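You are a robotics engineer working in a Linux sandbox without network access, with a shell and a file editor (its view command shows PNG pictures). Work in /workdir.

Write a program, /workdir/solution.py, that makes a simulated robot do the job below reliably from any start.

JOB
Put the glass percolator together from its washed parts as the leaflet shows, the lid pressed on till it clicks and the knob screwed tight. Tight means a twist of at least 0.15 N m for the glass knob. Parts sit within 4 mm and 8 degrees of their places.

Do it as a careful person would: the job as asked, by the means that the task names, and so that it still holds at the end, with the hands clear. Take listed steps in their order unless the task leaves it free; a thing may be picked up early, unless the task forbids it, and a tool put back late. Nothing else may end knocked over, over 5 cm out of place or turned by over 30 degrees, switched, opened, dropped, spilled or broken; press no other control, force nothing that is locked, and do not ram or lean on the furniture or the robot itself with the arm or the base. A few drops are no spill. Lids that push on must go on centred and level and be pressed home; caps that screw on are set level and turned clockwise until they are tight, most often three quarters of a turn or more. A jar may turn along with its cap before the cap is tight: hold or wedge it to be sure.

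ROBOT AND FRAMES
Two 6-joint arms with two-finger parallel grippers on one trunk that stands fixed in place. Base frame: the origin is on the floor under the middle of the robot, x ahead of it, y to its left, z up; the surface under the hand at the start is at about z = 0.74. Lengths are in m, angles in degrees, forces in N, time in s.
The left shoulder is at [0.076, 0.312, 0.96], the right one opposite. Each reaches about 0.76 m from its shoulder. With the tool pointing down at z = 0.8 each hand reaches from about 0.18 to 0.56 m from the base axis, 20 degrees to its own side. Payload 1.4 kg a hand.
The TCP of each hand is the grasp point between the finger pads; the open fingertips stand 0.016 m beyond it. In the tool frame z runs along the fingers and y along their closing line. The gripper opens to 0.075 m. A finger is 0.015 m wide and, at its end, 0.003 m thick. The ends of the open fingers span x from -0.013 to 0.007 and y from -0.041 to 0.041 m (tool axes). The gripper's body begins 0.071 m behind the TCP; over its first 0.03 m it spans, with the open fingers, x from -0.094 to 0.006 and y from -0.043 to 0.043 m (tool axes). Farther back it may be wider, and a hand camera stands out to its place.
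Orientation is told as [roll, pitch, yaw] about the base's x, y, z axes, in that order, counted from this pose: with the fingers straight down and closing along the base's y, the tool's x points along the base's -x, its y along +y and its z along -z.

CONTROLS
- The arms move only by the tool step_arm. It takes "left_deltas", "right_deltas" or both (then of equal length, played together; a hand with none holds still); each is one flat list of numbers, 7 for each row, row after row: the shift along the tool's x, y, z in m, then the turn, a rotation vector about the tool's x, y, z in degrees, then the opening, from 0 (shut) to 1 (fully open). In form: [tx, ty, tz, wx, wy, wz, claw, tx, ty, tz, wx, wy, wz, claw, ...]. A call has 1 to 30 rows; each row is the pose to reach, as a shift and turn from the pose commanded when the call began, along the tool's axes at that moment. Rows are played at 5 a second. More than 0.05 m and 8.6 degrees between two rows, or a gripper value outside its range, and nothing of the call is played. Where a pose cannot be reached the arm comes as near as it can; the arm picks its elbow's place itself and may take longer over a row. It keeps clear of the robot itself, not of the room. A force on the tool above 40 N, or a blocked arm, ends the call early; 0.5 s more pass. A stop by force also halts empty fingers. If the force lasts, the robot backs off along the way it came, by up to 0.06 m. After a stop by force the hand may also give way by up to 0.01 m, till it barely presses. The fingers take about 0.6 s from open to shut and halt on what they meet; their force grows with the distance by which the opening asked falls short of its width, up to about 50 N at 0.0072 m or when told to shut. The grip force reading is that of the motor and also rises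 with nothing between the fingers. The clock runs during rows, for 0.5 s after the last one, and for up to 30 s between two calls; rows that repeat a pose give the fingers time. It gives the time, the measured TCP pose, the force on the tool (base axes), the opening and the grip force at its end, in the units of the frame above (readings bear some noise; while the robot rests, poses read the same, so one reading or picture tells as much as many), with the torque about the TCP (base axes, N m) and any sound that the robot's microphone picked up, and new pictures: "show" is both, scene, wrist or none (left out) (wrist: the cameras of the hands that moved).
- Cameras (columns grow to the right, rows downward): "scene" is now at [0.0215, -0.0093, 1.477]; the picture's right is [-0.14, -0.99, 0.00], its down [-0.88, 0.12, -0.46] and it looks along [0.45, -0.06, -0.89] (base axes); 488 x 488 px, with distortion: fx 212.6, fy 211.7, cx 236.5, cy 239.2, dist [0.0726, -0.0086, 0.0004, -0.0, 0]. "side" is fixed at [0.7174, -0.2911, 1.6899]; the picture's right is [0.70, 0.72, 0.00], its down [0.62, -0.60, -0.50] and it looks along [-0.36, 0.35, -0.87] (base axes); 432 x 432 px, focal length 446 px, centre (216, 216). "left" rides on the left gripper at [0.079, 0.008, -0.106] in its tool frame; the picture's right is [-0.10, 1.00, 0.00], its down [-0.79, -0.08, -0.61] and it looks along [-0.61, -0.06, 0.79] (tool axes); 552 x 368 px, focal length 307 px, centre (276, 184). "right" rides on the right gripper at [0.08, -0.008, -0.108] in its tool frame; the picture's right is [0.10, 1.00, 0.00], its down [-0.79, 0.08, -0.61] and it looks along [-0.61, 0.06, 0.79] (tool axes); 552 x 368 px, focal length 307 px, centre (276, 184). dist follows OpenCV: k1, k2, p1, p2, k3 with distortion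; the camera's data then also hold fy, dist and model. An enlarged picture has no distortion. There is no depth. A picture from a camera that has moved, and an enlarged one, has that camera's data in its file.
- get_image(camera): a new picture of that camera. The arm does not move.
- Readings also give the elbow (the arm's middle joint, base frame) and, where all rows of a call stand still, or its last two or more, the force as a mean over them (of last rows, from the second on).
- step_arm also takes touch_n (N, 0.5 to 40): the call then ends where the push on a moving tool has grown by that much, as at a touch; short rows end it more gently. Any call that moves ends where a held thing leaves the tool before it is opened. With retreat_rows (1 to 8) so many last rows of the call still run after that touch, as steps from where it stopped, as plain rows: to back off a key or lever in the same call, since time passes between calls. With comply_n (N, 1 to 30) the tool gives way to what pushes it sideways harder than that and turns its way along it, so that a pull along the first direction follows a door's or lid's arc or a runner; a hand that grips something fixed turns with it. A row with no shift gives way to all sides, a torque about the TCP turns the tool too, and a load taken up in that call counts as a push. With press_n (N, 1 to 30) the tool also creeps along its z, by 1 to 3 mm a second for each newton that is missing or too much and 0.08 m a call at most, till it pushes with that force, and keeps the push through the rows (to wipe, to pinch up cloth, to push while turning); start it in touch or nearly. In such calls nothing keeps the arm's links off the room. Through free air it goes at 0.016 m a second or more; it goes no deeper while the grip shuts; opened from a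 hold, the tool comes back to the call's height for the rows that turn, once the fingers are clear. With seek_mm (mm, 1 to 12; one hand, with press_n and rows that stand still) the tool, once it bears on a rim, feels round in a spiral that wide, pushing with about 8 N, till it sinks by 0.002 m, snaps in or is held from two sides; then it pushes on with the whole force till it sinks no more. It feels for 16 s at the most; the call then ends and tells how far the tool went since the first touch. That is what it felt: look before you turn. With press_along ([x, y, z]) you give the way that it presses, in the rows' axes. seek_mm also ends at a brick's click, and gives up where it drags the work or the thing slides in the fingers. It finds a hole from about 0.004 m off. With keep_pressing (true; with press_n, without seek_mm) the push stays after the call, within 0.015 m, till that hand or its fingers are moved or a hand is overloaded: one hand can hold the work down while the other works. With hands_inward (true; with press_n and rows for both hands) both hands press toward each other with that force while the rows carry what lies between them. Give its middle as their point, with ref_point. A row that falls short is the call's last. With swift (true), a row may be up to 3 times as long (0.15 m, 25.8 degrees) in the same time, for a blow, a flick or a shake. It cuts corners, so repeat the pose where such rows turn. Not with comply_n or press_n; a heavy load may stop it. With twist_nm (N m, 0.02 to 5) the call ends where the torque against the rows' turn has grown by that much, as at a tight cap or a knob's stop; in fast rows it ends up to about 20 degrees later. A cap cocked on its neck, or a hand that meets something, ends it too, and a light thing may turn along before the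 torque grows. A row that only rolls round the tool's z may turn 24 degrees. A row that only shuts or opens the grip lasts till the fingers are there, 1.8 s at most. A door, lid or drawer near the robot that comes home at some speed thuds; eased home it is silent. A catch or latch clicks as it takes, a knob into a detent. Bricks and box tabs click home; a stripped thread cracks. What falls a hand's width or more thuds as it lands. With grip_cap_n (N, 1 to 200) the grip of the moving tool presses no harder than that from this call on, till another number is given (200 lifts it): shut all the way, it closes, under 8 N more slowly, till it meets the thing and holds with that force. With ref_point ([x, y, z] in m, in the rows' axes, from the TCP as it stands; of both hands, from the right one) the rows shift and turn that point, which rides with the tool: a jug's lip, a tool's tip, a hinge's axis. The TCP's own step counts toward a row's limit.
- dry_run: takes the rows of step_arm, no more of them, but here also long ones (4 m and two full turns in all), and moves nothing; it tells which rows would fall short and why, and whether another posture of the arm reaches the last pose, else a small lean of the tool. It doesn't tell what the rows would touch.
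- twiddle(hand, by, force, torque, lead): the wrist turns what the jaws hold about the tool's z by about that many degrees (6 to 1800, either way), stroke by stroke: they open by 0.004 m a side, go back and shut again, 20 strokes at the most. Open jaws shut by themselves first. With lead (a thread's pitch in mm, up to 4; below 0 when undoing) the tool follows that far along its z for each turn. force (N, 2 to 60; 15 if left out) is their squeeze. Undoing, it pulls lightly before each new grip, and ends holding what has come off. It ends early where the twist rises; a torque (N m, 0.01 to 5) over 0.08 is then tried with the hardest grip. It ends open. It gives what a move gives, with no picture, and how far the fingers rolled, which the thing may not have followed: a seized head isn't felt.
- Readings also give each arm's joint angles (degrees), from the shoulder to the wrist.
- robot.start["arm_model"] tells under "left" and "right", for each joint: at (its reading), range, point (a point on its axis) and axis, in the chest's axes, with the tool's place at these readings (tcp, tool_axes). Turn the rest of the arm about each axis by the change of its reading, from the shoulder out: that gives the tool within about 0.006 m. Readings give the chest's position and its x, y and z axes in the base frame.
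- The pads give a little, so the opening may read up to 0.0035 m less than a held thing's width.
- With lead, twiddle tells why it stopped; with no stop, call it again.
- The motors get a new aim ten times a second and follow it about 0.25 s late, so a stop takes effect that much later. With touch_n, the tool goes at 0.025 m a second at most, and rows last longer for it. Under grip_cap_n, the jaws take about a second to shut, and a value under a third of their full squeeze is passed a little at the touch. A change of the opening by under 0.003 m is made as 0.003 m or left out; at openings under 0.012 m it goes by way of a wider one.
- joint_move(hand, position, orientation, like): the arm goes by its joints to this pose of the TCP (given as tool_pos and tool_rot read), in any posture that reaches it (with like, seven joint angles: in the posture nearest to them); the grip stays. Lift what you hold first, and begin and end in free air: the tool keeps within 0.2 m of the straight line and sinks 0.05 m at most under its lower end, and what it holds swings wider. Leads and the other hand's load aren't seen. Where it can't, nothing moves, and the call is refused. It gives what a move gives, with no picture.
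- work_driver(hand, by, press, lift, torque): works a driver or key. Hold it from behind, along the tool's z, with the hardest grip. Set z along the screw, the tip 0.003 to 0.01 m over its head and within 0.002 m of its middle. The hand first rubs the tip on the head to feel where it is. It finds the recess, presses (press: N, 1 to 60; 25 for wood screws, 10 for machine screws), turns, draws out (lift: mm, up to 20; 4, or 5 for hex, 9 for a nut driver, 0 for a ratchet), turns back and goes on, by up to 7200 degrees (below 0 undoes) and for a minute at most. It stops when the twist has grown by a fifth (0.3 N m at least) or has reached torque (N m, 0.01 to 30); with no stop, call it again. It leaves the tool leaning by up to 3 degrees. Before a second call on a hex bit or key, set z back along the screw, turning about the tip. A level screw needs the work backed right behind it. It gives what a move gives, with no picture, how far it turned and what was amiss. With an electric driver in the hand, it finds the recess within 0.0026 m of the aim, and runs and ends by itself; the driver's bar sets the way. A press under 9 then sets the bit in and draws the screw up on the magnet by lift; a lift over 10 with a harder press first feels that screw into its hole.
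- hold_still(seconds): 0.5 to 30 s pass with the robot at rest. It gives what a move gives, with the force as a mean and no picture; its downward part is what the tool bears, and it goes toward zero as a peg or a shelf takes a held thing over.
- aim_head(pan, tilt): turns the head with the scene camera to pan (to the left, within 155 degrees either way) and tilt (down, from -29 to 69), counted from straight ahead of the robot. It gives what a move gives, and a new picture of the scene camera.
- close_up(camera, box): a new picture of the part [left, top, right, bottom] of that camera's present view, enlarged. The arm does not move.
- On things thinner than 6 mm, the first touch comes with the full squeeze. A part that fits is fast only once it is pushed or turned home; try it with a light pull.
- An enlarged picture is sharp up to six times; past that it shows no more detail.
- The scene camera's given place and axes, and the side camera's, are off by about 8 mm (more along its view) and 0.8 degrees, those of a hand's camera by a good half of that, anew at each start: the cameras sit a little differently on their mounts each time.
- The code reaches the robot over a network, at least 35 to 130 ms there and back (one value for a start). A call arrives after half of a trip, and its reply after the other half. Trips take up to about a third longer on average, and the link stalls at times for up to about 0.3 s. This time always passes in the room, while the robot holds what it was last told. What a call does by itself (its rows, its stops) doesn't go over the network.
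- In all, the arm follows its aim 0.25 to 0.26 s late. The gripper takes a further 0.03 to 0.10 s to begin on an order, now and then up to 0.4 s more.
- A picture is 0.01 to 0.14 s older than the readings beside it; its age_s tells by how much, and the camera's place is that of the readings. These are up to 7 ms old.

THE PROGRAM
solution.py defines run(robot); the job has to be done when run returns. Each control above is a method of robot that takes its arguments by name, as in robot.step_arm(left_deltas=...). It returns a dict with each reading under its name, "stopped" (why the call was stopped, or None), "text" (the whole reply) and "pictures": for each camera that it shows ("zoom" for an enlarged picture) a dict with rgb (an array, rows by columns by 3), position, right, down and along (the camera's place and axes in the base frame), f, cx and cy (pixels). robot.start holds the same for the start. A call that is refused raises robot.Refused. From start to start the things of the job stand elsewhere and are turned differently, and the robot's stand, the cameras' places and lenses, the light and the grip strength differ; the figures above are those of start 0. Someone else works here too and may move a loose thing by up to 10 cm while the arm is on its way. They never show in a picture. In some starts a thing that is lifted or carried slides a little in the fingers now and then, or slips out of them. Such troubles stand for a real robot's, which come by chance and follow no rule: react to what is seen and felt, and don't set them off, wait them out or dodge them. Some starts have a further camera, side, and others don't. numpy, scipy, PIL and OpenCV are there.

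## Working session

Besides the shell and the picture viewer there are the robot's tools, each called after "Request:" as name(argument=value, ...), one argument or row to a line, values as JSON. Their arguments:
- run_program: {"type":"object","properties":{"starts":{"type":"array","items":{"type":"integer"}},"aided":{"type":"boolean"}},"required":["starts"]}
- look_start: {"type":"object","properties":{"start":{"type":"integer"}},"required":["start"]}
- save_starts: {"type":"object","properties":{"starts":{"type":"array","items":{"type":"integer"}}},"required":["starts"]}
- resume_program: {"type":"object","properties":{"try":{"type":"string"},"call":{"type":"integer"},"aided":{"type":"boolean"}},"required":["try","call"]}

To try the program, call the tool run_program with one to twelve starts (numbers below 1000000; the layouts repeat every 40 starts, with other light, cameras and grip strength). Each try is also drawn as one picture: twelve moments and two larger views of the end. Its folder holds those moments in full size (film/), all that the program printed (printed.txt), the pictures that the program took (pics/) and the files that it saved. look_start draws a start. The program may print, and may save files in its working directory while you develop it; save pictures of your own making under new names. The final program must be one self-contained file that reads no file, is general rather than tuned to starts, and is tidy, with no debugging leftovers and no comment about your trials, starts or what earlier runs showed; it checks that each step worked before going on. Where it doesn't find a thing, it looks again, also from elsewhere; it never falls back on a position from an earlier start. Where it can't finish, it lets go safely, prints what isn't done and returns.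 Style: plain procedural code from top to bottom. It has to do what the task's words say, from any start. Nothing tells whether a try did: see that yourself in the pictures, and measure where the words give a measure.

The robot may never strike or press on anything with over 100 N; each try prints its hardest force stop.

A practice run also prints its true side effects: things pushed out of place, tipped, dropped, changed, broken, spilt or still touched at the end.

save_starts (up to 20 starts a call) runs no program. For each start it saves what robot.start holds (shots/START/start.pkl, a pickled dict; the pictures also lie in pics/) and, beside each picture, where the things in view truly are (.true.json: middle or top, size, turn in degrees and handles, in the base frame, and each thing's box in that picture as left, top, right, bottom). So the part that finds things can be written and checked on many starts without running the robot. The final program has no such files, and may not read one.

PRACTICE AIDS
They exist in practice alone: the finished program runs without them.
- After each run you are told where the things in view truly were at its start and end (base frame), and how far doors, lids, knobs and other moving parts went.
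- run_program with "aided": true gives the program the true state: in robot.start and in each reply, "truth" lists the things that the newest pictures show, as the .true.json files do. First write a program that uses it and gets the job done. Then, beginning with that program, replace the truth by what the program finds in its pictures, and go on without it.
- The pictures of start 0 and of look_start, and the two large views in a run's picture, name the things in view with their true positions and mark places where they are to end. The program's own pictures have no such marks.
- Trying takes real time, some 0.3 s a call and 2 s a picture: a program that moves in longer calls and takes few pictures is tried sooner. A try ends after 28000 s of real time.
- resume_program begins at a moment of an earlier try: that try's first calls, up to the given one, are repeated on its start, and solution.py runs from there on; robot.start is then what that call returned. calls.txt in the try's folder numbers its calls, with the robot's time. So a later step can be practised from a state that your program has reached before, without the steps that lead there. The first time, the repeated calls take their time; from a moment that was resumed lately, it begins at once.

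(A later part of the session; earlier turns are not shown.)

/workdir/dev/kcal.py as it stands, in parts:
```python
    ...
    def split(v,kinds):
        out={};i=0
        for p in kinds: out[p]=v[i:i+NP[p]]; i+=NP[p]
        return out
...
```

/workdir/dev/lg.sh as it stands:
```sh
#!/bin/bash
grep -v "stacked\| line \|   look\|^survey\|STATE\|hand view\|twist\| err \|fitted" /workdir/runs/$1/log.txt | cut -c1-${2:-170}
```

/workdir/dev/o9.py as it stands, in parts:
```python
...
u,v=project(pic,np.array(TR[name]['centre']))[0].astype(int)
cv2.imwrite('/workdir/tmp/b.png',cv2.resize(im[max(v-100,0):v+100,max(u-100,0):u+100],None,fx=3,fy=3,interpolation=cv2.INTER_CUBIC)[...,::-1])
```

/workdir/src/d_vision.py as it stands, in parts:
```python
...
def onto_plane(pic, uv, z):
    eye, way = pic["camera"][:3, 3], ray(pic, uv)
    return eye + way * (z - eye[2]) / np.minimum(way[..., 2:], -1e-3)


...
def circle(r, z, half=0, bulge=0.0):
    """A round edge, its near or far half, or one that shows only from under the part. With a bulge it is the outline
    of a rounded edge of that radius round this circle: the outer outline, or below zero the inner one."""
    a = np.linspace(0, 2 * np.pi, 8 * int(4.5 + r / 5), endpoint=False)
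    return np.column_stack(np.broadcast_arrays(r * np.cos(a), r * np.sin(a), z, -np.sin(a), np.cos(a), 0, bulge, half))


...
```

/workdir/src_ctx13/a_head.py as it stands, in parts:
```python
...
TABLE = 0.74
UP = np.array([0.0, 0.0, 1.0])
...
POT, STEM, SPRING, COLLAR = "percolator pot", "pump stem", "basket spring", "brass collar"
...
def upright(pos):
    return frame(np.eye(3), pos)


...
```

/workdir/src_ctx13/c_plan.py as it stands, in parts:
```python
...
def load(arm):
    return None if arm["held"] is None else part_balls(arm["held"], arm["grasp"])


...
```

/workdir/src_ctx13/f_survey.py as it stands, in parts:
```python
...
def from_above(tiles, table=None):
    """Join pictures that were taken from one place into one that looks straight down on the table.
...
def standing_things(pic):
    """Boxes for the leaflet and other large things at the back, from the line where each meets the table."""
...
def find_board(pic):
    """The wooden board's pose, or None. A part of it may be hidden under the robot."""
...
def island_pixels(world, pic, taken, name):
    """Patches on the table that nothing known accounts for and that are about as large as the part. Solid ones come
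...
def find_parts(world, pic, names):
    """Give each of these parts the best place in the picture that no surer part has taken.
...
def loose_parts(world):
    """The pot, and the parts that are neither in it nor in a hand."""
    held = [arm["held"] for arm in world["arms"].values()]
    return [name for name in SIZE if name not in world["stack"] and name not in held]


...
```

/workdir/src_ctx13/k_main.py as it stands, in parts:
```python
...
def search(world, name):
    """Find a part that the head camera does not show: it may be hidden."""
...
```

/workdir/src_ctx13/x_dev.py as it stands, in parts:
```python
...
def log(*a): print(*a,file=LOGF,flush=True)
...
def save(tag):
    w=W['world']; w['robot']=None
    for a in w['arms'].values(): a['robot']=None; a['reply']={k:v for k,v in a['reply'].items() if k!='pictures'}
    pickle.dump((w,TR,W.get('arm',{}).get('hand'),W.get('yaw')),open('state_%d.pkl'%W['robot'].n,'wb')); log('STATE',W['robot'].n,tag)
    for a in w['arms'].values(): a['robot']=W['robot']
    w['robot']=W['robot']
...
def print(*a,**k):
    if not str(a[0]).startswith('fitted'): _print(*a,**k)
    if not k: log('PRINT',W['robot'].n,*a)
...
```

View /workdir/tmp/a.png

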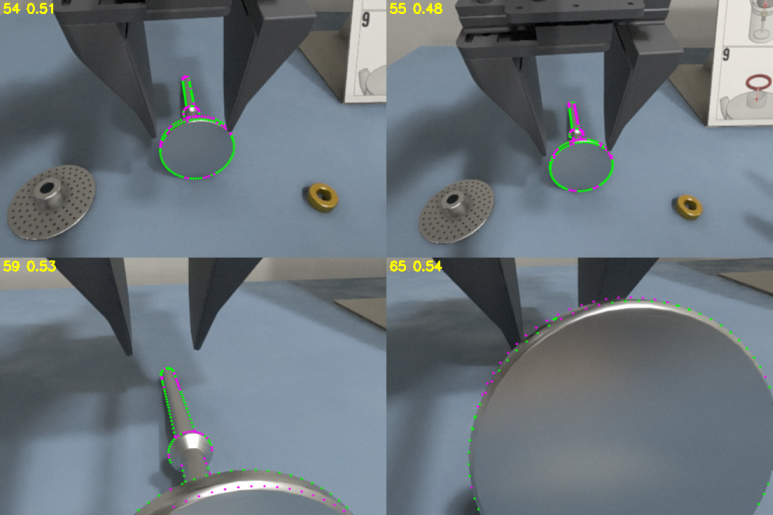

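Request:
run_program(
  starts=[101,104,107,120,121,122,123,124],
  aided=true,
)

```text
start 101: the program ran to its end; ended at 1107 s after 780 calls; force stops 0; side effects: none; picture: runs/070_start101/film.png
truly, at the start (base frame, m): percolator pot middle [0.431, -0.065, 0.806], turned -90.0 degrees; pump stem middle [0.58, 0.03, 0.811], turned 170.0 degrees; basket spring middle [0.392, 0.251, 0.749], turned -151.0 degrees; brass collar middle [0.447, 0.058, 0.744], turned -111.0 degrees; coffee basket middle [0.545, -0.134, 0.758], turned -82.0 degrees; mesh filter middle [0.385, -0.374, 0.75], turned 68.0 degrees; spreader plate middle [0.28, 0.143, 0.748], turned 89.0 degrees; sealing ring middle [0.376, 0.105, 0.762], turned -89.0 degrees; pot lid middle [0.302, -0.193, 0.756], turned 112.0 degrees; glass knob middle [0.449, -0.22, 0.754], turned 12.0 degrees; draining board middle [0.375, 0.155, 0.75], turned -89.0 degrees
truly, at the end (base frame, m): percolator pot middle [0.431, -0.064, 0.806], turned -91.0 degrees; pump stem middle [0.431, -0.051, 0.815], turned -178.0 degrees; basket spring middle [0.431, -0.051, 0.811], turned 51.0 degrees; brass collar middle [0.432, -0.051, 0.824], turned -18.0 degrees; coffee basket middle [0.431, -0.051, 0.847], turned -82.0 degrees; mesh filter middle [0.431, -0.051, 0.841], turned 145.0 degrees; spreader plate middle [0.432, -0.051, 0.872], turned 53.0 degrees; sealing ring middle [0.432, -0.051, 0.885], turned -124.0 degrees; pot lid middle [0.432, -0.051, 0.881], turned 123.0 degrees; glass knob middle [0.432, -0.051, 0.901], turned 17.0 degrees
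The percolator is put together.
END 1233s [('stem', 4, 0), ('spring', 62, 0), ('collar', 80, 0), ('basket', 89, 0), ('filter', 91, 0), ('plate', 125, 0), ('lid', 125, 0), ('ring', 143, 0), ('knob', 147, 0)]

start 104: the program ran to its end; ended at 920 s after 667 calls; force stops 0; side effects: none; picture: runs/070_start104/film.png
truly, at the start (base frame, m): percolator pot middle [0.443, -0.134, 0.806], turned -126.0 degrees; pump stem middle [0.221, -0.207, 0.811], turned -96.0 degrees; basket spring middle [0.263, 0.159, 0.749], turned 28.0 degrees; brass collar middle [0.505, 0.151, 0.744], turned 0.0 degrees; coffee basket middle [0.494, -0.313, 0.758], turned -106.0 degrees; mesh filter middle [0.447, -0.457, 0.75], turned -61.0 degrees; spreader plate middle [0.254, -0.114, 0.748], turned 116.0 degrees; sealing ring middle [0.399, 0.034, 0.762], turned -58.0 degrees; pot lid middle [0.278, -0.424, 0.756], turned 0.0 degrees; glass knob middle [0.295, -0.59, 0.754], turned -154.0 degrees; draining board middle [0.372, 0.077, 0.75], turned -58.0 degrees; leaflet middle [0.675, -0.096, 0.873], turned -87.0 degrees
truly, at the end (base frame, m): percolator pot middle [0.443, -0.133, 0.806], turned -128.0 degrees; pump stem middle [0.449, -0.123, 0.815], turned -150.0 degrees; basket spring middle [0.448, -0.123, 0.811], turned -23.0 degrees; brass collar middle [0.449, -0.123, 0.824], turned -31.0 degrees; coffee basket middle [0.448, -0.123, 0.847], turned -83.0 degrees; mesh filter middle [0.448, -0.123, 0.841], turned -1.0 degrees; spreader plate middle [0.448, -0.124, 0.872], turned 64.0 degrees; sealing ring middle [0.45, -0.123, 0.885], turned -85.0 degrees; pot lid middle [0.45, -0.123, 0.881], turned 71.0 degrees; glass knob middle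 [0.45, -0.123, 0.901], turned -100.0 degrees
The percolator is put together.
END 1042s [('stem', 4, 0), ('spring', 62, 0), ('collar', 80, 0), ('basket', 89, 0), ('filter', 91, 0), ('plate', 125, 0), ('lid', 125, 0), ('ring', 143, 0), ('knob', 147, 0)]

start 107: the program ran to its end; ended at 1134 s after 799 calls; force stops 0; side effects: none; picture: runs/070_start107/film.png
truly, at the start (base frame, m): percolator pot middle [0.457, -0.092, 0.806], turned 71.0 degrees; pump stem middle [0.541, 0.138, 0.811], turned 39.0 degrees; basket spring middle [0.288, 0.221, 0.749], turned 45.0 degrees; brass collar middle [0.304, 0.271, 0.744], turned -120.0 degrees; coffee basket middle [0.444, 0.095, 0.758], turned 26.0 degrees; mesh filter middle [0.541, -0.329, 0.75], turned -62.0 degrees; spreader plate middle [0.545, 0.264, 0.748], turned 32.0 degrees; sealing ring middle [0.41, 0.198, 0.762], turned -98.0 degrees; pot lid middle [0.309, -0.227, 0.756], turned 99.0 degrees; glass knob middle [0.282, -0.345, 0.754], turned -54.0 degrees; draining board middle [0.417, 0.248, 0.75], turned -98.0 degrees
truly, at the end (base frame, m): percolator pot middle [0.456, -0.095, 0.806], turned 69.0 degrees; pump stem middle [0.451, -0.106, 0.815], turned -4.0 degrees; brass collar middle [0.451, -0.106, 0.824], turned -100.0 degrees; coffee basket middle [0.45, -0.106, 0.847], turned 7.0 degrees; mesh filter middle [0.451, -0.106, 0.841], turned -20.0 degrees; spreader plate middle [0.45, -0.106, 0.872], turned -11.0 degrees; sealing ring middle [0.452, -0.106, 0.885], turned -165.0 degrees; pot lid middle [0.452, -0.107, 0.881], turned 68.0 degrees; glass knob middle [0.452, -0.107, 0.901], turned 36.0 degrees
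The percolator is put together.
END 1236s [('stem', 4, 0), ('spring', 62, 0), ('collar', 80, 0), ('basket', 89, 0), ('filter', 91, 0), ('plate', 125, 0), ('lid', 125, 0), ('ring', 143, 0), ('knob', 147, 0)]

start 120: the program ran to its end; ended at 1501 s after 1012 calls; force stops 0; side effects: none; picture: runs/070_start120/film.png
truly, at the start (base frame, m): percolator pot middle [0.388, 0.02, 0.806], turned 166.0 degrees; pump stem middle [0.416, 0.143, 0.811], turned 78.0 degrees; basket spring middle [0.271, 0.243, 0.749], turned -130.0 degrees; brass collar middle [0.175, 0.295, 0.744], turned 72.0 degrees; coffee basket middle [0.529, -0.203, 0.758], turned -54.0 degrees; mesh filter middle [0.402, -0.297, 0.75], turned -68.0 degrees; spreader plate middle [0.552, 0.316, 0.748], turned 95.0 degrees; sealing ring middle [0.348, 0.277, 0.762], turned -120.0 degrees; pot lid middle [0.304, -0.231, 0.756], turned -94.0 degrees; glass knob middle [0.291, -0.362, 0.754], turned 110.0 degrees; draining board middle [0.373, 0.32, 0.75], turned -120.0 degrees
truly, at the end (base frame, m): percolator pot middle [0.388, 0.02, 0.806], turned 164.0 degrees; pump stem middle [0.4, 0.015, 0.815], turned 74.0 degrees; basket spring middle [0.4, 0.016, 0.811], turned -128.0 degrees; brass collar middle [0.4, 0.016, 0.824], turned 16.0 degrees; coffee basket middle [0.4, 0.016, 0.847], turned -28.0 degrees; mesh filter middle [0.4, 0.015, 0.841], turned -16.0 degrees; spreader plate middle [0.401, 0.016, 0.872], turned 53.0 degrees; sealing ring middle [0.401, 0.017, 0.885], turned 79.0 degrees; pot lid middle [0.401, 0.016, 0.881], turned -108.0 degrees; glass knob middle [0.401, 0.016, 0.901], turned -157.0 degrees; draining board middle [0.374, 0.32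, 0.75], turned -119.0 degrees
brass collar: the brass collar is not where it was
brass collar: the brass collar is not under the hand
brass collar: the brass collar is not where it was
brass collar: the brass collar is not under the hand
brass collar: the brass collar is not where it was
brass collar: the brass collar is not where it was
brass collar: the left arm stopped: out of reach
The percolator is put together.
END 1561s [('stem', 4, 0), ('spring', 62, 0), ('collar', 80, 0), ('basket', 89, 0), ('filter', 91, 0), ('plate', 125, 0), ('lid', 125, 0), ('ring', 143, 0), ('knob', 147, 0)]

start 121: the program ran to its end; ended at 1016 s after 708 calls; force stops 0; side effects: none; picture: runs/070_start121/film.png
truly, at the start (base frame, m): percolator pot middle [0.458, 0.014, 0.806], turned 35.0 degrees; pump stem middle [0.259, 0.029, 0.811], turned -94.0 degrees; basket spring middle [0.412, 0.332, 0.749], turned -138.0 degrees; brass collar middle [0.423, 0.154, 0.744], turned 75.0 degrees; coffee basket middle [0.506, -0.243, 0.758], turned 101.0 degrees; mesh filter middle [0.284, -0.112, 0.75], turned -30.0 degrees; spreader plate middle [0.542, 0.288, 0.748], turned -18.0 degrees; sealing ring middle [0.353, 0.221, 0.762], turned -98.0 degrees; pot lid middle [0.396, -0.314, 0.756], turned 80.0 degrees; glass knob middle [0.463, -0.118, 0.754], turned 154.0 degrees; draining board middle [0.36, 0.27, 0.75], turned -98.0 degrees
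truly, at the end (base frame, m): percolator pot middle [0.458, 0.014, 0.806], turned 33.0 degrees; pump stem middle [0.446, 0.006, 0.815], turned -80.0 degrees; basket spring middle [0.445, 0.007, 0.811], turned 176.0 degrees; brass collar middle [0.446, 0.006, 0.824], turned 26.0 degrees; coffee basket middle [0.445, 0.006, 0.847], turned 130.0 degrees; mesh filter middle [0.446, 0.006, 0.841], turned -48.0 degrees; spreader plate middle [0.446, 0.006, 0.872], turned -56.0 degrees; sealing ring middle [0.447, 0.007, 0.885], turned -138.0 degrees; pot lid middle [0.447, 0.007, 0.881], turned 108.0 degrees; glass knob middle [0.447, 0.007, 0.901], turned 146.0 degrees; draining board middle [0.36, 0.27, 0.75], turned -98.0 degrees
The percolator is put together.
END 1144s [('stem', 4, 0), ('spring', 62, 0), ('collar', 80, 0), ('basket', 89, 0), ('filter', 91, 0), ('plate', 125, 0), ('lid', 125, 0), ('ring', 143, 0), ('knob', 147, 0)]

start 122: the program ran to its end; ended at 1133 s after 823 calls; force stops 0; side effects: none; picture: runs/070_start122/film.png
truly, at the start (base frame, m): percolator pot middle [0.441, 0.005, 0.806], turned -177.0 degrees; pump stem middle [0.599, 0.111, 0.811], turned 129.0 degrees; basket spring middle [0.598, 0.196, 0.749], turned -179.0 degrees; brass collar middle [0.437, 0.299, 0.744], turned -133.0 degrees; coffee basket middle [0.446, -0.116, 0.758], turned -59.0 degrees; mesh filter middle [0.439, -0.337, 0.75], turned 116.0 degrees; spreader plate middle [0.679, -0.063, 0.748], turned -91.0 degrees; sealing ring middle [0.416, 0.118, 0.762], turned -64.0 degrees; pot lid middle [0.512, -0.232, 0.756], turned 98.0 degrees; glass knob middle [0.535, -0.418, 0.754], turned -93.0 degrees; draining board middle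 [0.394, 0.163, 0.75], turned -64.0 degrees
truly, at the end (base frame, m): percolator pot middle [0.439, 0.013, 0.806], turned 166.0 degrees; pump stem middle [0.45, 0.01, 0.815], turned 93.0 degrees; basket spring middle [0.45, 0.011, 0.811], turned 144.0 degrees; brass collar middle [0.45, 0.01, 0.824], turned -160.0 degrees; coffee basket middle [0.449, 0.01, 0.847], turned -50.0 degrees; mesh filter middle [0.45, 0.01, 0.841], turned 125.0 degrees; spreader plate middle [0.45, 0.01, 0.872], turned -91.0 degrees; sealing ring middle [0.452, 0.01, 0.885], turned -6.0 degrees; pot lid middle [0.451, 0.01, 0.881], turned 98.0 degrees; glass knob middle [0.451, 0.01, 0.901], turned -80.0 degrees
The percolator is put together.
END 1255s [('stem', 4, 0), ('spring', 62, 0), ('collar', 80, 0), ('basket', 89, 0), ('filter', 91, 0), ('plate', 125, 0), ('lid', 125, 0), ('ring', 143, 0), ('knob', 147, 0)]

start 123: the program ran to its end; ended at 985 s after 703 calls; force stops 0; side effects: none; picture: runs/070_start123/film.png
truly, at the start (base frame, m): percolator pot middle [0.345, -0.108, 0.806], turned -61.0 degrees; pump stem middle [0.548, 0.309, 0.811], turned -114.0 degrees; basket spring middle [0.418, 0.291, 0.749], turned -108.0 degrees; brass collar middle [0.338, 0.378, 0.744], turned 102.0 degrees; coffee basket middle [0.504, -0.213, 0.758], turned -22.0 degrees; mesh filter middle [0.587, 0.078, 0.75], turned 167.0 degrees; spreader plate middle [0.269, 0.099, 0.748], turned -81.0 degrees; sealing ring middle [0.475, 0.118, 0.762], turned -59.0 degrees; pot lid middle [0.579, -0.358, 0.756], turned 129.0 degrees; glass knob middle [0.585, -0.21, 0.754], turned -136.0 degrees; draining board middle [0.449, 0.161, 0.75], turned -59.0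 degrees
truly, at the end (base frame, m): percolator pot middle [0.342, -0.109, 0.806], turned -60.0 degrees; pump stem middle [0.334, -0.098, 0.815], turned -174.0 degrees; basket spring middle [0.334, -0.097, 0.811], turned -159.0 degrees; brass collar middle [0.335, -0.098, 0.824], turned 18.0 degrees; coffee basket middle [0.334, -0.097, 0.847], turned 3.0 degrees; mesh filter middle [0.334, -0.098, 0.841], turned 135.0 degrees; spreader plate middle [0.335, -0.097, 0.872], turned -107.0 degrees; sealing ring middle [0.336, -0.098, 0.885], turned -139.0 degrees; pot lid middle [0.336, -0.098, 0.881], turned 157.0 degrees; glass knob middle [0.336, -0.098, 0.901], turned -134.0 degrees
The percolator is put together.
END 1156s [('stem', 4, 0), ('spring', 62, 0), ('collar', 80, 0), ('basket', 89, 0), ('filter', 91, 0), ('plate', 125, 0), ('lid', 125, 0), ('ring', 143, 0), ('knob', 147, 0)]

start 124: the program ran to its end; ended at 906 s after 651 calls; force stops 0; side effects: none; picture: runs/070_start124/film.png
truly, at the start (base frame, m): percolator pot middle [0.404, -0.108, 0.806], turned 115.0 degrees; pump stem middle [0.501, 0.248, 0.811], turned -145.0 degrees; brass collar middle [0.614, 0.113, 0.744], turned -98.0 degrees; coffee basket middle [0.461, -0.354, 0.758], turned -25.0 degrees; mesh filter middle [0.58, -0.495, 0.75], turned 136.0 degrees; spreader plate middle [0.544, 0.011, 0.748], turned 111.0 degrees; sealing ring middle [0.332, 0.061, 0.762], turned -88.0 degrees; pot lid middle [0.575, -0.229, 0.756], turned 69.0 degrees; glass knob middle [0.381, -0.474, 0.754], turned -82.0 degrees; draining board middle [0.33, 0.111, 0.75], turned -88.0 degrees
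truly, at the end (base frame, m): percolator pot middle [0.404, -0.109, 0.806], turned 113.0 degrees; pump stem middle [0.409, -0.121, 0.815], turned 169.0 degrees; brass collar middle [0.409, -0.122, 0.824], turned -145.0 degrees; coffee basket middle [0.408, -0.121, 0.847], turned 9.0 degrees; mesh filter middle [0.408, -0.121, 0.841], turned 159.0 degrees; spreader plate middle [0.408, -0.122, 0.872], turned 90.0 degrees; sealing ring middle [0.41, -0.121, 0.885], turned -106.0 degrees; pot lid middle [0.409, -0.121, 0.881], turned 73.0 degrees; glass knob middle [0.409, -0.121, 0.901], turned -49.0 degrees
The percolator is put together.
END 1108s [('stem', 4, 0), ('spring', 62, 0), ('collar', 80, 0), ('basket', 89, 0), ('filter', 91, 0), ('plate', 125, 0), ('lid', 125, 0), ('ring', 143, 0), ('knob', 147, 0)]
```

```bash
cd /workdir; dev/lg.sh 070_start120 190 | sed -n '/STATE.*collar/,/STATE.*basket$/p' | head -90; echo; grep -n "MOVED" runs/070_start122/log.txt; grep "twist\|tight\|stroke\|pressed" runs/070_start122/log.txt | cut -c1-200
```

```text
260:  MOVED 792 percolator pot [0.442, 0.006, 0.806] [0.445, 0.01, 0.806] -179.0 177.0 0
  417 pressed lid force=17.0 true-pot [0.22 0.38] z 125 tilt 0 | bel [ -0.04   0.57 124.42] F [-0.  0.  1.]
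  545 stroke knob left=1.0 pitch=-22.0 first=23.2 last=-96.8
  571 twist knob by=12.0 torque=0.11 extra=0.03 force=16.0 true-pot [1.22 0.38] z 152 tilt 0 F [-4.  2. 16.] yaws [-162.0, 127.0, -177.0]
  594 twist knob by=12.0 torque=0.1 extra=0.01 force=16.0 true-pot [1.22 0.38] z 151 tilt 0 F [-5.  2. 16.] yaws [78.0, 127.0, -177.0]
  624 twist knob by=12.0 torque=0.08 extra=-0.01 force=16.0 true-pot [ 1.22 -0.62] z 151 tilt 0 F [-4.  1. 16.] yaws [-42.0, 127.0, -177.0]
  647 twist knob by=12.0 torque=0.13 extra=0.04 force=16.0 true-pot [ 1.21 -0.41] z 150 tilt 0 F [-4.  1. 16.] yaws [-164.0, 127.0, -178.0]
  669 twist knob by=12.0 torque=0.08 extra=-0.01 force=16.0 true-pot [ 1.21 -0.41] z 149 tilt 0 F [-5.  2. 15.] yaws [75.0, 126.0, -178.0]
  703 twist knob by=12.0 torque=0.08 extra=-0.0 force=16.0 true-pot [ 1.21 -0.41] z 149 tilt 0 F [-4.  1. 16.] yaws [-47.0, 126.0, -178.0]
  732 twist knob by=12.0 torque=0.1 extra=0.01 force=16.0 true-pot [ 1.21 -0.41] z 148 tilt 0 F [-5.  2. 15.] yaws [-170.0, 126.0, -178.0]
  754 twist knob by=12.0 torque=0.12 extra=0.03 force=16.0 true-pot [1.2  0.79] z 147 tilt 0 F [-6.  3. 16.] yaws [68.0, 126.0, -179.0]
  792 twist knob by=12.0 torque=0.2 extra=0.12 force=16.0 true-pot [ 1.22 -0.38] z 147 tilt 0 F [-4.  2. 16.] yaws [-50.0, 121.0, 177.0]
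  804 twist knob by=120.0 torque=0.23 extra=0.14 force=27.0 true-pot [ 0.22 -0.38] z 147 tilt 0 F [-0. -1. 23.] yaws [-55.0, 120.0, 177.0]
  806 twist knob by=114.0 torque=0.27 extra=0.18 force=27.0 true-pot [1.26 0.23] z 147 tilt 0 F [ 2. -2. 23.] yaws [-60.0, 116.0, 174.0]
  808 twist knob by=108.0 torque=0.24 extra=0.16 force=27.0 true-pot [ 0.35 -0.15] z 147 tilt 0 F [ 0. -2. 24.] yaws [-65.0, 111.0, 171.0]
  810 twist knob by=102.0 torque=0.26 extra=0.18 force=27.0 true-pot [ 1.42 -0.75] z 147 tilt 0 F [ 0. -4. 23.] yaws [-70.0, 107.0, 169.0]
  812 twist knob by=96.0 torque=0.32 extra=0.23 force=27.0 true-pot [1.5  0.65] z 147 tilt 0 F [ 0. -1. 24.] yaws [-75.0, 102.0, 167.0]
  814 twist knob by=90.0 torque=0.29 extra=0.21 force=27.0 true-pot [ 0.55 -0.15] z 147 tilt 0 F [ 0. -3. 24.] yaws [-80.0, 98.0, 166.0]
  820 tight knob  true-pot [ 0.55 -0.15] z 147 tilt 0 F [-1.  1. -1.] yaws [-80.0, 98.0, 166.0]
```

```bash
cd /workdir; python3 - <<'E'
import glob,re
for d in sorted(glob.glob('runs/0[5-7]*_start*')):
    if int(d[5:8])<55: continue
    try: L=open(d+'/log.txt').read().splitlines()
    except: continue
    tw=[l for l in L if ' twist knob' in l]; ti=[l for l in L if ' tight knob' in l]
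    if not tw or not ti: continue
    y=lambda l:[float(x) for x in re.search(r'yaws \[(.*)\]',l)[1].split(',')]
    hard=[l for l in tw if 'force=27' in l]
    ex=[float(re.search(r'extra=(\S+)',l)[1]) for l in hard]
    a,b=y(tw[0]),y(ti[-1]); w=lambda x:(x+180)%360-180
    k0=y(hard[0]) if hard else b
    print(d[5:],'pot %4.0f lid %4.0f'%(w(b[2]-a[2]),w(b[1]-a[1])),'knob-lid in hard %3.0f'%w((b[0]-b[1])-(k0[0]-k0[1])),ex)
E
grep -n "STATE" runs/070_start120/log.txt | head -5; cat dev/lg.sh
```

```text
055_start41 pot   -3 lid  -15 knob-lid in hard   0 [0.22, 0.23, 0.22]
055_start45 pot   -2 lid  -10 knob-lid in hard  -2 [0.19, 0.26, 0.22]
055_start48 pot   -2 lid  -11 knob-lid in hard  -3 [0.18, 0.24, 0.26]
055_start52 pot   -1 lid  -14 knob-lid in hard  -1 [0.21, 0.21, 0.25]
055_start55 pot   -2 lid  -25 knob-lid in hard  -3 [0.14, 0.18, 0.2, 0.19, 0.18, 0.17, 0.22, 0.18, 0.19]
055_start59 pot  -65 lid  -93 knob-lid in hard  -4 [0.18, 0.28, 0.23]
055_start62 pot   -3 lid  -15 knob-lid in hard  -1 [0.2, 0.17, 0.24]
055_start65 pot   -1 lid  -10 knob-lid in hard  -7 [0.13, 0.18, 0.21, 0.24]
058_start40 pot   -1 lid  -17 knob-lid in hard  -4 [0.17, 0.18, 0.17, 0.23, 0.26]
058_start43 pot   -2 lid  -10 knob-lid in hard  -1 [0.19, 0.2, 0.24]
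058_start44 pot   -1 lid   -9 knob-lid in hard  -4 [0.21, 0.21, 0.24]
058_start47 pot   -2 lid  -11 knob-lid in hard  -2 [0.2, 0.25, 0.27]
058_start49 pot   -3 lid  -16 knob-lid in hard  -2 [0.17, 0.2, 0.21, 0.23]
058_start51 pot   -1 lid  -10 knob-lid in hard  -2 [0.18, 0.22, 0.24]
058_start53 pot   -6 lid  -20 knob-lid in hard  -3 [0.16, 0.17, 0.19, 0.21, 0.23]
058_start54 pot   -2 lid  -13 knob-lid in hard  -2 [0.22, 0.24, 0.26]
059_start56 pot   -1 lid  -15 knob-lid in hard  -5 [0.16, 0.14, 0.2, 0.22, 0.31]
059_start57 pot   -2 lid  -11 knob-lid in hard  -4 [0.18, 0.17, 0.25, 0.24]
059_start58 pot   -1 lid  -10 knob-lid in hard  -2 [0.2, 0.21, 0.21]
059_start61 pot   -1 lid  -11 knob-lid in hard  -4 [0.15, 0.21, 0.23, 0.22]
059_start64 pot   -6 lid  -18 knob-lid in hard  -1 [0.23, 0.26, 0.21]
059_start67 pot   -2 lid  -10 knob-lid in hard  -5 [0.14, 0.2, 0.23, 0.22]
059_start82 pot   -2 lid  -14 knob-lid in hard  -1 [0.18, 0.24, 0.23]
063_start86 pot   -2 lid  -22 knob-lid in hard  -3 [0.19, 0.15, 0.21, 0.17, 0.21, 0.23]
064_start100 pot   -1 lid  -11 knob-lid in hard  -2 [0.2, 0.24, 0.26]
064_start102 pot   -3 lid  -12 knob-lid in hard  -3 [0.19, 0.21, 0.21]
064_start103 pot   -4 lid  -14 knob-lid in hard  -2 [0.19, 0.18, 0.26]
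064_start105 pot   -1 lid  -17 knob-lid in hard  -2 [0.18, 0.17, 0.21, 0.21, 0.18]
064_start106 pot   -3 lid  -13 knob-lid in hard  -2 [0.24, 0.19, 0.21]
064_start88 pot   -1 lid  -13 knob-lid in hard   0 [0.26, 0.19, 0.24]
064_start90 pot   -1 lid  -14 knob-lid in hard  -3 [0.19, 0.2, 0.2, 0.25]
066_start126 pot   -2 lid  -11 knob-lid in hard  -4 [0.13, 0.2, 0.22, 0.22]
067_start80 pot   -3 lid  -14 knob-lid in hard  -1 [0.21, 0.26, 0.24]
067_start81 pot   -6 lid  -16 knob-lid in hard  -5 [0.13, 0.16, 0.19, 0.2, 0.25]
067_start83 pot   -1 lid  -11 knob-lid in hard  -4 [0.14, 0.2, 0.23, 0.21]
067_start84 pot   -2 lid  -11 knob-lid in hard  -4 [0.14, 0.2, 0.21, 0.26]
067_start85 pot   -2 lid  -13 knob-lid in hard  -2 [0.21, 0.24, 0.25]
067_start87 pot   -2 lid  -16 knob-lid in hard  -8 [0.09, 0.17, 0.18, 0.2, 0.21, 0.24]
067_start89 pot   -1 lid  -14 knob-lid in hard  -4 [0.17, 0.2, 0.21, 0.19]
067_start91 pot   -2 lid  -13 knob-lid in hard  -3 [0.13, 0.2, 0.19, 0.25]
068_start92 pot  -13 lid  -22 knob-lid in hard  -1 [0.24, 0.2, 0.27]
068_start93 pot   -2 lid  -15 knob-lid in hard  -5 [0.19, 0.12, 0.2, 0.22, 0.23]
068_start94 pot   -1 lid  -10 knob-lid in hard  -6 [0.14, 0.19, 0.2, 0.22]
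068_start95 pot   -4 lid  -17 knob-lid in hard  -1 [0.21, 0.19, 0.18, 0.25]
068_start96 pot   -2 lid  -16 knob-lid in hard  -3 [0.17, 0.19, 0.24, 0.24]
068_start97 pot   -1 lid  -13 knob-lid in hard  -1 [0.25, 0.23, 0.21]
068_start98 pot   -1 lid  -11 knob-lid in hard  -5 [0.14, 0.2, 0.22, 0.23]
070_start101 pot   -1 lid   -9 knob-lid in hard  -5 [0.12, 0.19, 0.21, 0.24]
070_start104 pot   -2 lid  -13 knob-lid in hard  -2 [0.21, 0.17, 0.25]
070_start107 pot   -1 lid  -12 knob-lid in hard  -4 [0.17, 0.19, 0.22, 0.27]
070_start120 pot   -1 lid  -10 knob-lid in hard  -2 [0.19, 0.19, 0.25]
070_start121 pot   -2 lid  -11 knob-lid in hard  -3 [0.19, 0.2, 0.25]
070_start122 pot  -17 lid  -29 knob-lid in hard  -3 [0.14, 0.18, 0.16, 0.18, 0.23, 0.21]
070_start123 pot    0 lid  -14 knob-lid in hard  -4 [0.21, 0.19, 0.17, 0.2, 0.24]
070_start124 pot   -1 lid  -14 knob-lid in hard  -1 [0.2, 0.2, 0.2, 0.27]
3:STATE 8 pump stem
24:STATE 56 basket spring
47:STATE 100 brass collar
148:STATE 380 coffee basket
180:STATE 445 mesh filter
#!/bin/bash
grep -v "stacked\| line \|   look\|^survey\|STATE\|hand view\|twist\| err \|fitted" /workdir/runs/$1/log.txt | cut -c1-${2:-170}
```

```bash
cd /workdir; grep "twist\|tight\|stroke\|MOVED\|PRINT" runs/055_start59/log.txt | cut -c1-180; echo; grep "twist\|tight\|stroke\|MOVED\|PRINT" runs/068_start92/log.txt | cut -c1-180; echo; sed -n 47,148p runs/070_start120/log.txt | grep -v "^survey\|stacked\| line " | cut -c1-170
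```

```text
PRINT 57 fitted: the pump stem
PRINT 93 fitted: the basket spring
PRINT 126 fitted: the brass collar
PRINT 169 fitted: the coffee basket
PRINT 215 fitted: the mesh filter
PRINT 257 fitted: the spreader plate
PRINT 313 fitted: the pot lid
PRINT 383 fitted: the sealing ring
  415 stroke knob left=1.0 pitch=-22.0 first=10.08 last=-79.92
  440 twist knob by=6.0 torque=0.07 extra=-0.0 force=16.0 true-pot [-0.05  0.37] z 152 tilt 0 F [-4.  2. 16.] yaws [-163.0, -122.0, -133.0]
  458 twist knob by=6.0 torque=0.11 extra=0.03 force=16.0 true-pot [-0.05  1.37] z 152 tilt 0 F [-3.  2. 16.] yaws [104.0, -122.0, -133.0]
  488 twist knob by=6.0 torque=0.09 extra=0.02 force=16.0 true-pot [-0.05  1.37] z 151 tilt 0 F [-4.  1. 17.] yaws [11.0, -122.0, -133.0]
  506 twist knob by=6.0 torque=0.03 extra=-0.04 force=16.0 true-pot [-0.05  1.37] z 150 tilt 0 F [-2.  0. 18.] yaws [-83.0, -122.0, -133.0]
  534 twist knob by=6.0 torque=0.05 extra=-0.02 force=16.0 true-pot [-0.05  1.37] z 150 tilt 0 F [-3.  2. 15.] yaws [-178.0, -123.0, -133.0]
  560 twist knob by=6.0 torque=0.11 extra=0.03 force=16.0 true-pot [-0.05  1.37] z 149 tilt 0 F [-4.  2. 16.] yaws [86.0, -123.0, -133.0]
  584 twist knob by=6.0 torque=0.11 extra=0.03 force=16.0 true-pot [-0.05  1.37] z 149 tilt 0 F [-4.  1. 17.] yaws [-8.0, -123.0, -133.0]
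  603 twist knob by=6.0 torque=0.09 extra=0.01 force=16.0 true-pot [-0.05  1.37] z 148 tilt 0 F [-2.  1. 17.] yaws [-102.0, -123.0, -133.0]
  632 twist knob by=6.0 torque=0.06 extra=-0.02 force=16.0 true-pot [0.95 1.37] z 148 tilt 0 F [-4.  2. 16.] yaws [163.0, -123.0, -133.0]
  650 twist knob by=6.0 torque=0.08 extra=0.0 force=16.0 true-pot [0.95 1.37] z 147 tilt 0 F [-4.  2. 16.] yaws [69.0, -123.0, -133.0]
  676 twist knob by=6.0 torque=0.07 extra=-0.01 force=16.0 true-pot [0.95 1.37] z 147 tilt 0 F [-2.  1. 17.] yaws [-26.0, -123.0, -133.0]
  699 twist knob by=54.0 torque=0.23 extra=0.15 force=16.0 true-pot [0.95 1.37] z 147 tilt 0 F [ 3. -3. 16.] yaws [-73.0, -123.0, -133.0]
  702 twist knob by=42.0 torque=0.26 extra=0.18 force=27.0 true-pot [0.95 1.37] z 147 tilt 0 F [-3.  2. 24.] yaws [-78.0, -125.0, -133.0]
PRINT 703 glass knob: the left arm stopped: stopped in row 4 (left hand): the arm was blocked; the commanded pose is now the measured one
  718 stroke knob left=0.0 pitch=-22.0 first=83.67 last=-6.33
  MOVED 743 percolator pot [0.448, -0.002, 0.806] [0.429, 0.015, 0.806] -134.0 162.0 0
  743 twist knob by=6.0 torque=0.23 extra=-0.04 force=16.0 true-pot [ 1.78 -0.35] z 147 tilt 0 F [-2. -2. 16.] yaws [-166.0, 151.0, 162.0]
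PRINT 749 glass knob: the pot is not where it was
  763 stroke knob left=1.0 pitch=-16.0 first=24.08 last=-95.92
  796 twist knob by=120.0 torque=0.36 extra=0.28 force=27.0 true-pot [ 0.78 -0.35] z 147 tilt 0 F [ 2. -2. 27.] yaws [-169.0, 148.0, 162.0]
  798 twist knob by=114.0 torque=0.31 extra=0.23 force=27.0 true-pot [ 0.78 -0.35] z 147 tilt 0 F [ 2. -1. 26.] yaws [-172.0, 145.0, 162.0]
  804 tight knob  true-pot [ 0.78 -0.35] z 147 tilt 0 F [-2.  2. -1.] yaws [-172.0, 145.0, 162.0]
PRINT 804 fitted: the glass knob
PRINT 806 The percolator is put together.
PRINT 807 END 1533s [('stem', 4, 0), ('spring', 62, 0), ('collar', 80, 0), ('basket', 89, 0), ('filter', 91, 0), ('plate', 125, 0), ('lid', 125, 0), ('ring', 143, 0), ('knob', 147,

PRINT 62 fitted: the pump stem
PRINT 105 fitted: the basket spring
PRINT 174 fitted: the brass collar
PRINT 188 coffee basket: the right arm stopped: stopped in row 7 (right hand): the held thing left the tool; the commanded pose is now the measured one
PRINT 212 coffee basket: the right arm stopped: stopped in row 5 (right hand): the held thing left the tool; the commanded pose is now the measured one
PRINT 264 fitted: the coffee basket
PRINT 309 fitted: the mesh filter
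PRINT 357 fitted: the spreader plate
PRINT 411 fitted: the pot lid
PRINT 449 fitted: the sealing ring
  486 stroke knob left=0.0 pitch=-16.0 first=79.52 last=-40.48
  512 twist knob by=12.0 torque=0.08 extra=0.0 force=16.0 true-pot [-0.22  1.4 ] z 152 tilt 0 F [-5. -3. 15.] yaws [-62.0, -5.0, -34.0]
  532 twist knob by=12.0 torque=0.07 extra=0.0 force=16.0 true-pot [-0.22  0.4 ] z 151 tilt 1 F [-5. -1. 14.] yaws [178.0, -6.0, -34.0]
  554 twist knob by=12.0 torque=0.06 extra=-0.0 force=16.0 true-pot [-0.33  0.23] z 151 tilt 0 F [-4. -2. 15.] yaws [61.0, -6.0, -35.0]
  576 twist knob by=12.0 torque=0.08 extra=0.01 force=16.0 true-pot [-0.33  0.23] z 150 tilt 0 F [-4. -3. 15.] yaws [-58.0, -6.0, -35.0]
  598 twist knob by=12.0 torque=0.05 extra=-0.01 force=16.0 true-pot [-0.33  0.23] z 149 tilt 0 F [-5. -3. 15.] yaws [-178.0, -6.0, -35.0]
  622 twist knob by=12.0 torque=0.06 extra=-0.01 force=16.0 true-pot [-0.33  0.23] z 149 tilt 0 F [-5. -2. 15.] yaws [63.0, -6.0, -35.0]
  643 twist knob by=12.0 torque=0.07 extra=0.0 force=16.0 true-pot [-0.33  0.23] z 148 tilt 0 F [-4. -2. 15.] yaws [-57.0, -6.0, -35.0]
  663 twist knob by=12.0 torque=0.04 extra=-0.03 force=16.0 true-pot [-0.33  0.23] z 147 tilt 0 F [-4. -3. 15.] yaws [-177.0, -7.0, -35.0]
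  699 twist knob by=12.0 torque=0.05 extra=-0.02 force=16.0 true-pot [-0.33  1.23] z 147 tilt 0 F [-4. -2. 15.] yaws [64.0, -7.0, -35.0]
  717 twist knob by=120.0 torque=0.13 extra=0.06 force=16.0 true-pot [-0.83  0.57] z 147 tilt 0 F [ 3. -1. 13.] yaws [52.0, -10.0, -39.0]
  MOVED 719 percolator pot [0.502, -0.168, 0.807] [0.498, -0.172, 0.806] -39.0 -44.0 0
  719 twist knob by=108.0 torque=0.24 extra=0.17 force=16.0 true-pot [-0.51  0.8 ] z 147 tilt 0 F [ 3. -0. 16.] yaws [41.0, -17.0, -44.0]
  722 twist knob by=96.0 torque=0.3 extra=0.24 force=27.0 true-pot [-0.51  0.8 ] z 147 tilt 0 F [ 4. -0. 26.] yaws [36.0, -19.0, -44.0]
  724 twist knob by=90.0 torque=0.26 extra=0.2 force=27.0 true-pot [-0.8   0.51] z 147 tilt 0 F [ 2. -1. 26.] yaws [32.0, -22.0, -46.0]
  726 twist knob by=84.0 torque=0.33 extra=0.27 force=27.0 true-pot [0.05 1.37] z 147 tilt 0 F [ 2. -1. 25.] yaws [27.0, -26.0, -47.0]
  732 tight knob  true-pot [0.05 1.37] z 147 tilt 0 F [-2.  0. -2.] yaws [27.0, -27.0, -47.0]
PRINT 732 fitted: the glass knob
PRINT 734 The percolator is put together.
PRINT 735 END 1307s [('stem', 4, 0), ('spring', 62, 0), ('collar', 80, 0), ('basket', 89, 0), ('filter', 91, 0), ('plate', 125, 0), ('lid', 125, 0), ('ring', 143, 0), ('knob', 147,

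STATE 100 brass collar
  100 route collar cost=2.26 left=0.0 yaw=-30.84 pitch=-40.0 goal=0.0
   look brass collar s0.13 d [ 23.57 -38.71  -7.88] tilt [-3.82  3.1 ]
  tipped brass collar s0.06 at [ 617.06 -655.45  743.12] axis [-0.03  0.03  1.  ]
  tipped brass collar s0.10 at [ 619.87 -658.51  748.38] axis [-0.6 -0.8 -0. ]
PRINT 105 brass collar: the brass collar is not where it was
  106 trouble collar  true-pot [-224.45  277.85] z 0 tilt 0 F [ 1. -1.  0.]
  hand view 124 [0.38 0.21 1.05]
  hand view 131 [ 0.4  -0.16  1.04]
  hand view 137 [0.18 0.17 1.07]
  137 route collar cost=5.89 left=1.0 yaw=-1.72 pitch=28.0 goal=[ 0.34  0.45  0.74 28.19 28.  ]
   look brass collar s0.83 d [-4.7   6.27 -0.5 ] tilt [ 4.88 -0.34]
   look brass collar s0.22 d [-0.47 -0.31  2.74] tilt [ 1.83 -1.22]
   look brass collar s0.22 d [-0.36 -0.37  2.29] tilt [ 0.48 -0.49]
PRINT 142 brass collar: the brass collar is not under the hand
  143 trouble collar  true-pot [-224.45  277.85] z 0 tilt 0 F [-1.  1. -1.]
  155 route collar cost=1.63 left=0.0 yaw=-63.26 pitch=-34.0 goal=0.0
   look brass collar s0.10 d [-3.79 15.61 12.56] tilt [-4.83 -2.14]
  tipped brass collar s0.12 at [ 593.73 -615.54  770.69] axis [-0.01 -0.01  1.  ]
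  tipped brass collar s0.07 at [ 553.33 -612.4   750.72] axis [ 0.02 -0.    1.  ]
PRINT 159 brass collar: the brass collar is not where it was
  160 trouble collar  true-pot [-224.45  277.85] z 0 tilt 0 F [-1.  0.  1.]
  173 route collar cost=0.38 left=1.0 yaw=50.87 pitch=-22.0 goal=0.0
   look brass collar s0.13 d [-8.17 58.54 12.76] tilt [-0.34 -3.45]
  tipped brass collar s0.52 at [176.96 637.85 779.74] axis [ 0.98 -0.19 -0.02]
  tipped brass collar s0.12 at [194.82 686.45 730.95] axis [0.01 0.   1.  ]
  177 route collar cost=2.61 left=1.0 yaw=168.88 pitch=36.0 goal=[  0.4    0.48   0.74  27.9  -46.  ]
   look brass collar s0.50 d [-30.49 -16.06 -30.74] tilt [55.48 -2.45]
  tipped brass collar s0.13 at [160.82 656.46 715.97] axis [-0.01 -0.05  1.  ]
  tipped brass collar s0.04 at [163.03 619.25 731.63] axis [ 0.01 -0.    1.  ]
   look brass collar s0.13 d [ 5.42 -1.95 -0.28] tilt [55.64 -2.36]
   look brass collar s0.22 d [  6.39   5.05 -10.06] tilt [56.82 -3.52]
PRINT 186 brass collar: the brass collar is not under the hand
  187 trouble collar  true-pot [-224.45  277.85] z 0 tilt 0 F [-1. -2. -0.]
  200 route collar cost=0.53 left=1.0 yaw=35.78 pitch=-22.0 goal=0.0
   look brass collar s0.13 d [35.6 18.5 -6.2] tilt [6.66 0.54]
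  tipped brass collar s0.11 at [216.99 600.96 747.97] axis [ 0.02 -0.02  1.  ]
  tipped brass collar s0.06 at [233.68 616.76 726.2 ] axis [ 0.05 -0.    1.  ]
PRINT 204 brass collar: the brass collar is not where it was
  205 trouble collar  true-pot [-224.45  277.85] z 0 tilt 0 F [0. 1. 1.]
  217 route collar cost=0.63 left=1.0 yaw=67.0 pitch=-22.0 goal=0.0
   look brass collar s0.19 d [90.91 17.98  2.85] tilt [ 1.05 -0.82]
  tipped brass collar s0.06 at [545.47 633.29 775.2 ] axis [ 0.03 -0.02  1.  ]
  tipped brass collar s0.06 at [594.25 652.53 741.67] axis [ 0.04 -0.02  1.  ]
PRINT 221 brass collar: the brass collar is not where it was
  222 trouble collar  true-pot [-224.45  277.85] z 0 tilt 0 F [-2. -2.  0.]
  hand view 239 [0.38 0.2  1.05]
  hand view 246 [ 0.4  -0.16  1.04]
  hand view 252 [0.18 0.17 1.07]
  252 route collar cost=6.09 left=1.0 yaw=27.49 pitch=20.0 goal=[  0.4    0.18   0.74 -34.45  20.  ]
   look brass collar s0.74 d [-18.92  10.53  -6.17] tilt [ 3.16 -5.41]
  !! 256 None ["left hand out of reach, approached as far as the arm can: row 4 (row 4: the arm would meet the robot's body; short by 0.007 m and 0.0 degrees)"]
PRINT 256 brass collar: the left arm stopped: out of reach
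  257 trouble collar  true-pot [-224.45  277.85] z 0 tilt 0 F [0. 0. 1.]
  hand view 275 [0.38 0.21 1.05]
  hand view 282 [ 0.4  -0.16  1.04]
  hand view 288 [0.18 0.17 1.07]
  288 route collar cost=7.29 left=1.0 yaw=-18.94 pitch=28.0 goal=[  0.43   0.24   0.74 -54.21  28.  ]
   look brass collar s0.80 d [-13.06   6.59   1.22] tilt [ 7.92 -0.49]
   look brass collar s0.27 d [-0.48 -4.7   4.59] tilt [ 4.3  -1.52]
   look brass collar s0.29 d [-0.44 -4.69  4.46] tilt [ 3.55 -1.8 ]
   look brass collar s0.40 d [ 1.15  0.42 -1.55] tilt [1.41 1.45]
   look brass collar s0.43 d [ 1.26  0.4  -2.18] tilt [0.53 0.88]
   look brass collar s0.83 d [ 0.61 -0.3  -2.34] tilt [-1.24  5.31]
  315 picked collar grasp=[-5.24 -0.6  19.04] open=19.1 pitch=29.94 roll=4.85 true-pot [-179.45  277.85] z 44 tilt 1 | bel [-171.73  270.02   46.56] F [ 2. -1. -1.]
  318 down collar  true-pot [  7.55 232.85] z 0 tilt 5 | bel [ 18.81 221.65   5.7 ] F [-2.  0.  3.]
  320 route collar cost=0.2 left=1.0 yaw=-9.2 pitch=-22.0 goal=0.0
   look brass collar s0.77 d [0.04 4.96 3.45] tilt [-1.58 -2.5 ]
   look brass collar s0.78 d [-0.78  0.6   0.15] tilt [-0.73 -2.27]
   look brass collar s0.72 d [-0.72 -1.53  0.15] tilt [-0.2 -1.7]
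   look brass collar s0.65 d [ 1.37 -0.32 -0.54] tilt [-1.78 -2.  ]
  335 picked collar grasp=[ 1.47  0.17 19.48] open=18.5 pitch=-20.84 roll=-2.18 true-pot [  8.55 231.85] z 46 tilt 1 | bel [ 18.33 224.38  46.16] F [-1.  1. -0.]
   look brass collar s0.62 d [-0.39  0.22  0.35] tilt [0.75 0.36]
   look percolator pot s0.65 d [ 4.63 -8.73  0.8 ] tilt [-0.99 -1.45]
   look brass collar s0.62 d [ 0.27 -0.17 -0.24] tilt [-1.05  0.16]
   look percolator pot s0.66 d [4.36 1.84 1.03] tilt [ 0.13 -0.46]
   look brass collar s0.58 d [ 0.26 -0.19 -0.23] tilt [-1.37  0.6 ]
   look percolator pot s0.64 d [-0.32 -0.39  0.16] tilt [ 0.02 -0.44]
   look brass collar s0.59 d [-0.12  0.1   0.11] tilt [-1.38  0.28]
   look percolator pot s0.66 d [1.04 1.2  0.  ] tilt [ 0.01 -0.44]
   look brass collar s0.58 d [ 0.07 -0.05 -0.07] tilt [-1.32  0.54]
   look percolator pot s0.64 d [-0.55  0.07 -0.06] tilt [ 0.02 -0.51]
  372 entered collar ok=1.0 true-pot [-1.45  1.85] z 141 tilt 1 | bel [ -1.38   1.04 141.07] F [ 1. -0. -0.]
  374 lowered collar  true-pot [-0.45  0.85] z 85 tilt 1 | bel [-0.21  0.18 84.21] F [-2.  1.  0.]
  377 released collar  true-pot [-0.45  0.85] z 80 tilt 0 F [ 1. -1.  0.]
   look percolator pot s0.67 d [-0.87  0.28  0.29] tilt [ 0.11 -0.34]
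PRINT 380 fitted: the brass collar
STATE 380 coffee basket
```

```bash
cd /workdir/dev; ls ../runs/070_start120/*.pkl | tr '\n' ' '; cat > t11.py <<'E'
from t5 import *
d=pickle.load(open('/workdir/runs/070_start120/again2.pkl','rb')); tiles,TR=d[:2]
pic=from_above(tiles); w={'arms':{},'stack':{STEM:upright(UP*0.004),SPRING:upright(UP*.062)},'not at':[]}
w["boxes"] = standing_things(pic); w['board'] = find_board(pic); w["parts"], taken = find_parts(w, pic, loose_parts(w))
uv=island_pixels(w,pic,taken,COLLAR); print(np.round(onto_plane(pic,np.array(uv),TABLE),2))
im=pic['rgb'].copy(); im[~pic['table']]//=2
for k,(u,v) in enumerate(uv): cv2.circle(im,(int(u),int(v)),25,(255,0,255),2); cv2.putText(im,str(k),(int(u)+25,int(v)),0,1,(255,255,0),2)
Image.fromarray(cv2.resize(im,None,fx=0.75,fy=0.75,interpolation=cv2.INTER_AREA)).save('/workdir/tmp/b.png')
E
python3 t11.py; cd ..; python3 - <<'E'
import pickle
P=pickle.load(open('/workdir/runs/070_start120/pics.pkl','rb'))
print([(i,p[0]) for i,p in enumerate(P) if 'collar' in p[0]][:40])
E
```

```text
../runs/070_start120/again2.pkl ../runs/070_start120/again3.pkl ../runs/070_start120/again4.pkl ../runs/070_start120/again5.pkl ../runs/070_start120/again6.pkl ../runs/070_start120/again7.pkl ../runs/070_start120/again8.pkl ../runs/070_start120/hand1.pkl ../runs/070_start120/hand2.pkl ../runs/070_start120/hand3.pkl ../runs/070_start120/hand4.pkl ../runs/070_start120/hand5.pkl ../runs/070_start120/hand6.pkl ../runs/070_start120/hand7.pkl ../runs/070_start120/hand8.pkl ../runs/070_start120/hand9.pkl ../runs/070_start120/pics.pkl ../runs/070_start120/state_100.pkl ../runs/070_start120/state_380.pkl ../runs/070_start120/state_445.pkl ../runs/070_start120/state_492.pkl ../runs/070_start120/state_538.pkl ../runs/070_start120/state_56.pkl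 ../runs/070_start120/state_586.pkl ../runs/070_start120/state_683.pkl ../runs/070_start120/state_8.pkl ../runs/070_start120/tiles.pkl [[ 0.85 -0.47  0.74]
 [ 0.61 -0.63  0.74]
 [ 0.86 -0.24  0.74]
 [ 0.85 -0.59  0.74]]
[(33, 'brass collar 0.13'), (34, 'tipped brass collar 0.06'), (35, 'tipped brass collar 0.10'), (36, 'trouble brass collar'), (37, 'brass collar 0.83'), (38, 'brass collar 0.22'), (39, 'brass collar 0.22'), (40, 'trouble brass collar'), (41, 'brass collar 0.10'), (42, 'tipped brass collar 0.12'), (43, 'tipped brass collar 0.07'), (44, 'trouble brass collar'), (45, 'brass collar 0.13'), (46, 'tipped brass collar 0.52'), (47, 'tipped brass collar 0.12'), (48, 'brass collar 0.50'), (49, 'tipped brass collar 0.13'), (50, 'tipped brass collar 0.04'), (51, 'brass collar 0.13'), (52, 'brass collar 0.22'), (53, 'trouble brass collar'), (54, 'brass collar 0.13'), (55, 'tipped brass collar 0.11'), (56, 'tipped brass collar 0.06'), (57, 'trouble brass collar'), (58, 'brass collar 0.19'), (59, 'tipped brass collar 0.06'), (60, 'tipped brass collar 0.06'), (61, 'trouble brass collar'), (62, 'brass collar 0.74'), (63, 'trouble brass collar'), (64, 'brass collar 0.80'), (65, 'brass collar 0.27'), (66, 'brass collar 0.29'), (67, 'brass collar 0.40'), (68, 'brass collar 0.43'), (69, 'brass collar 0.83'), (70, 'picked brass collar'), (71, 'down brass collar'), (72, 'brass collar 0.77')]
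```

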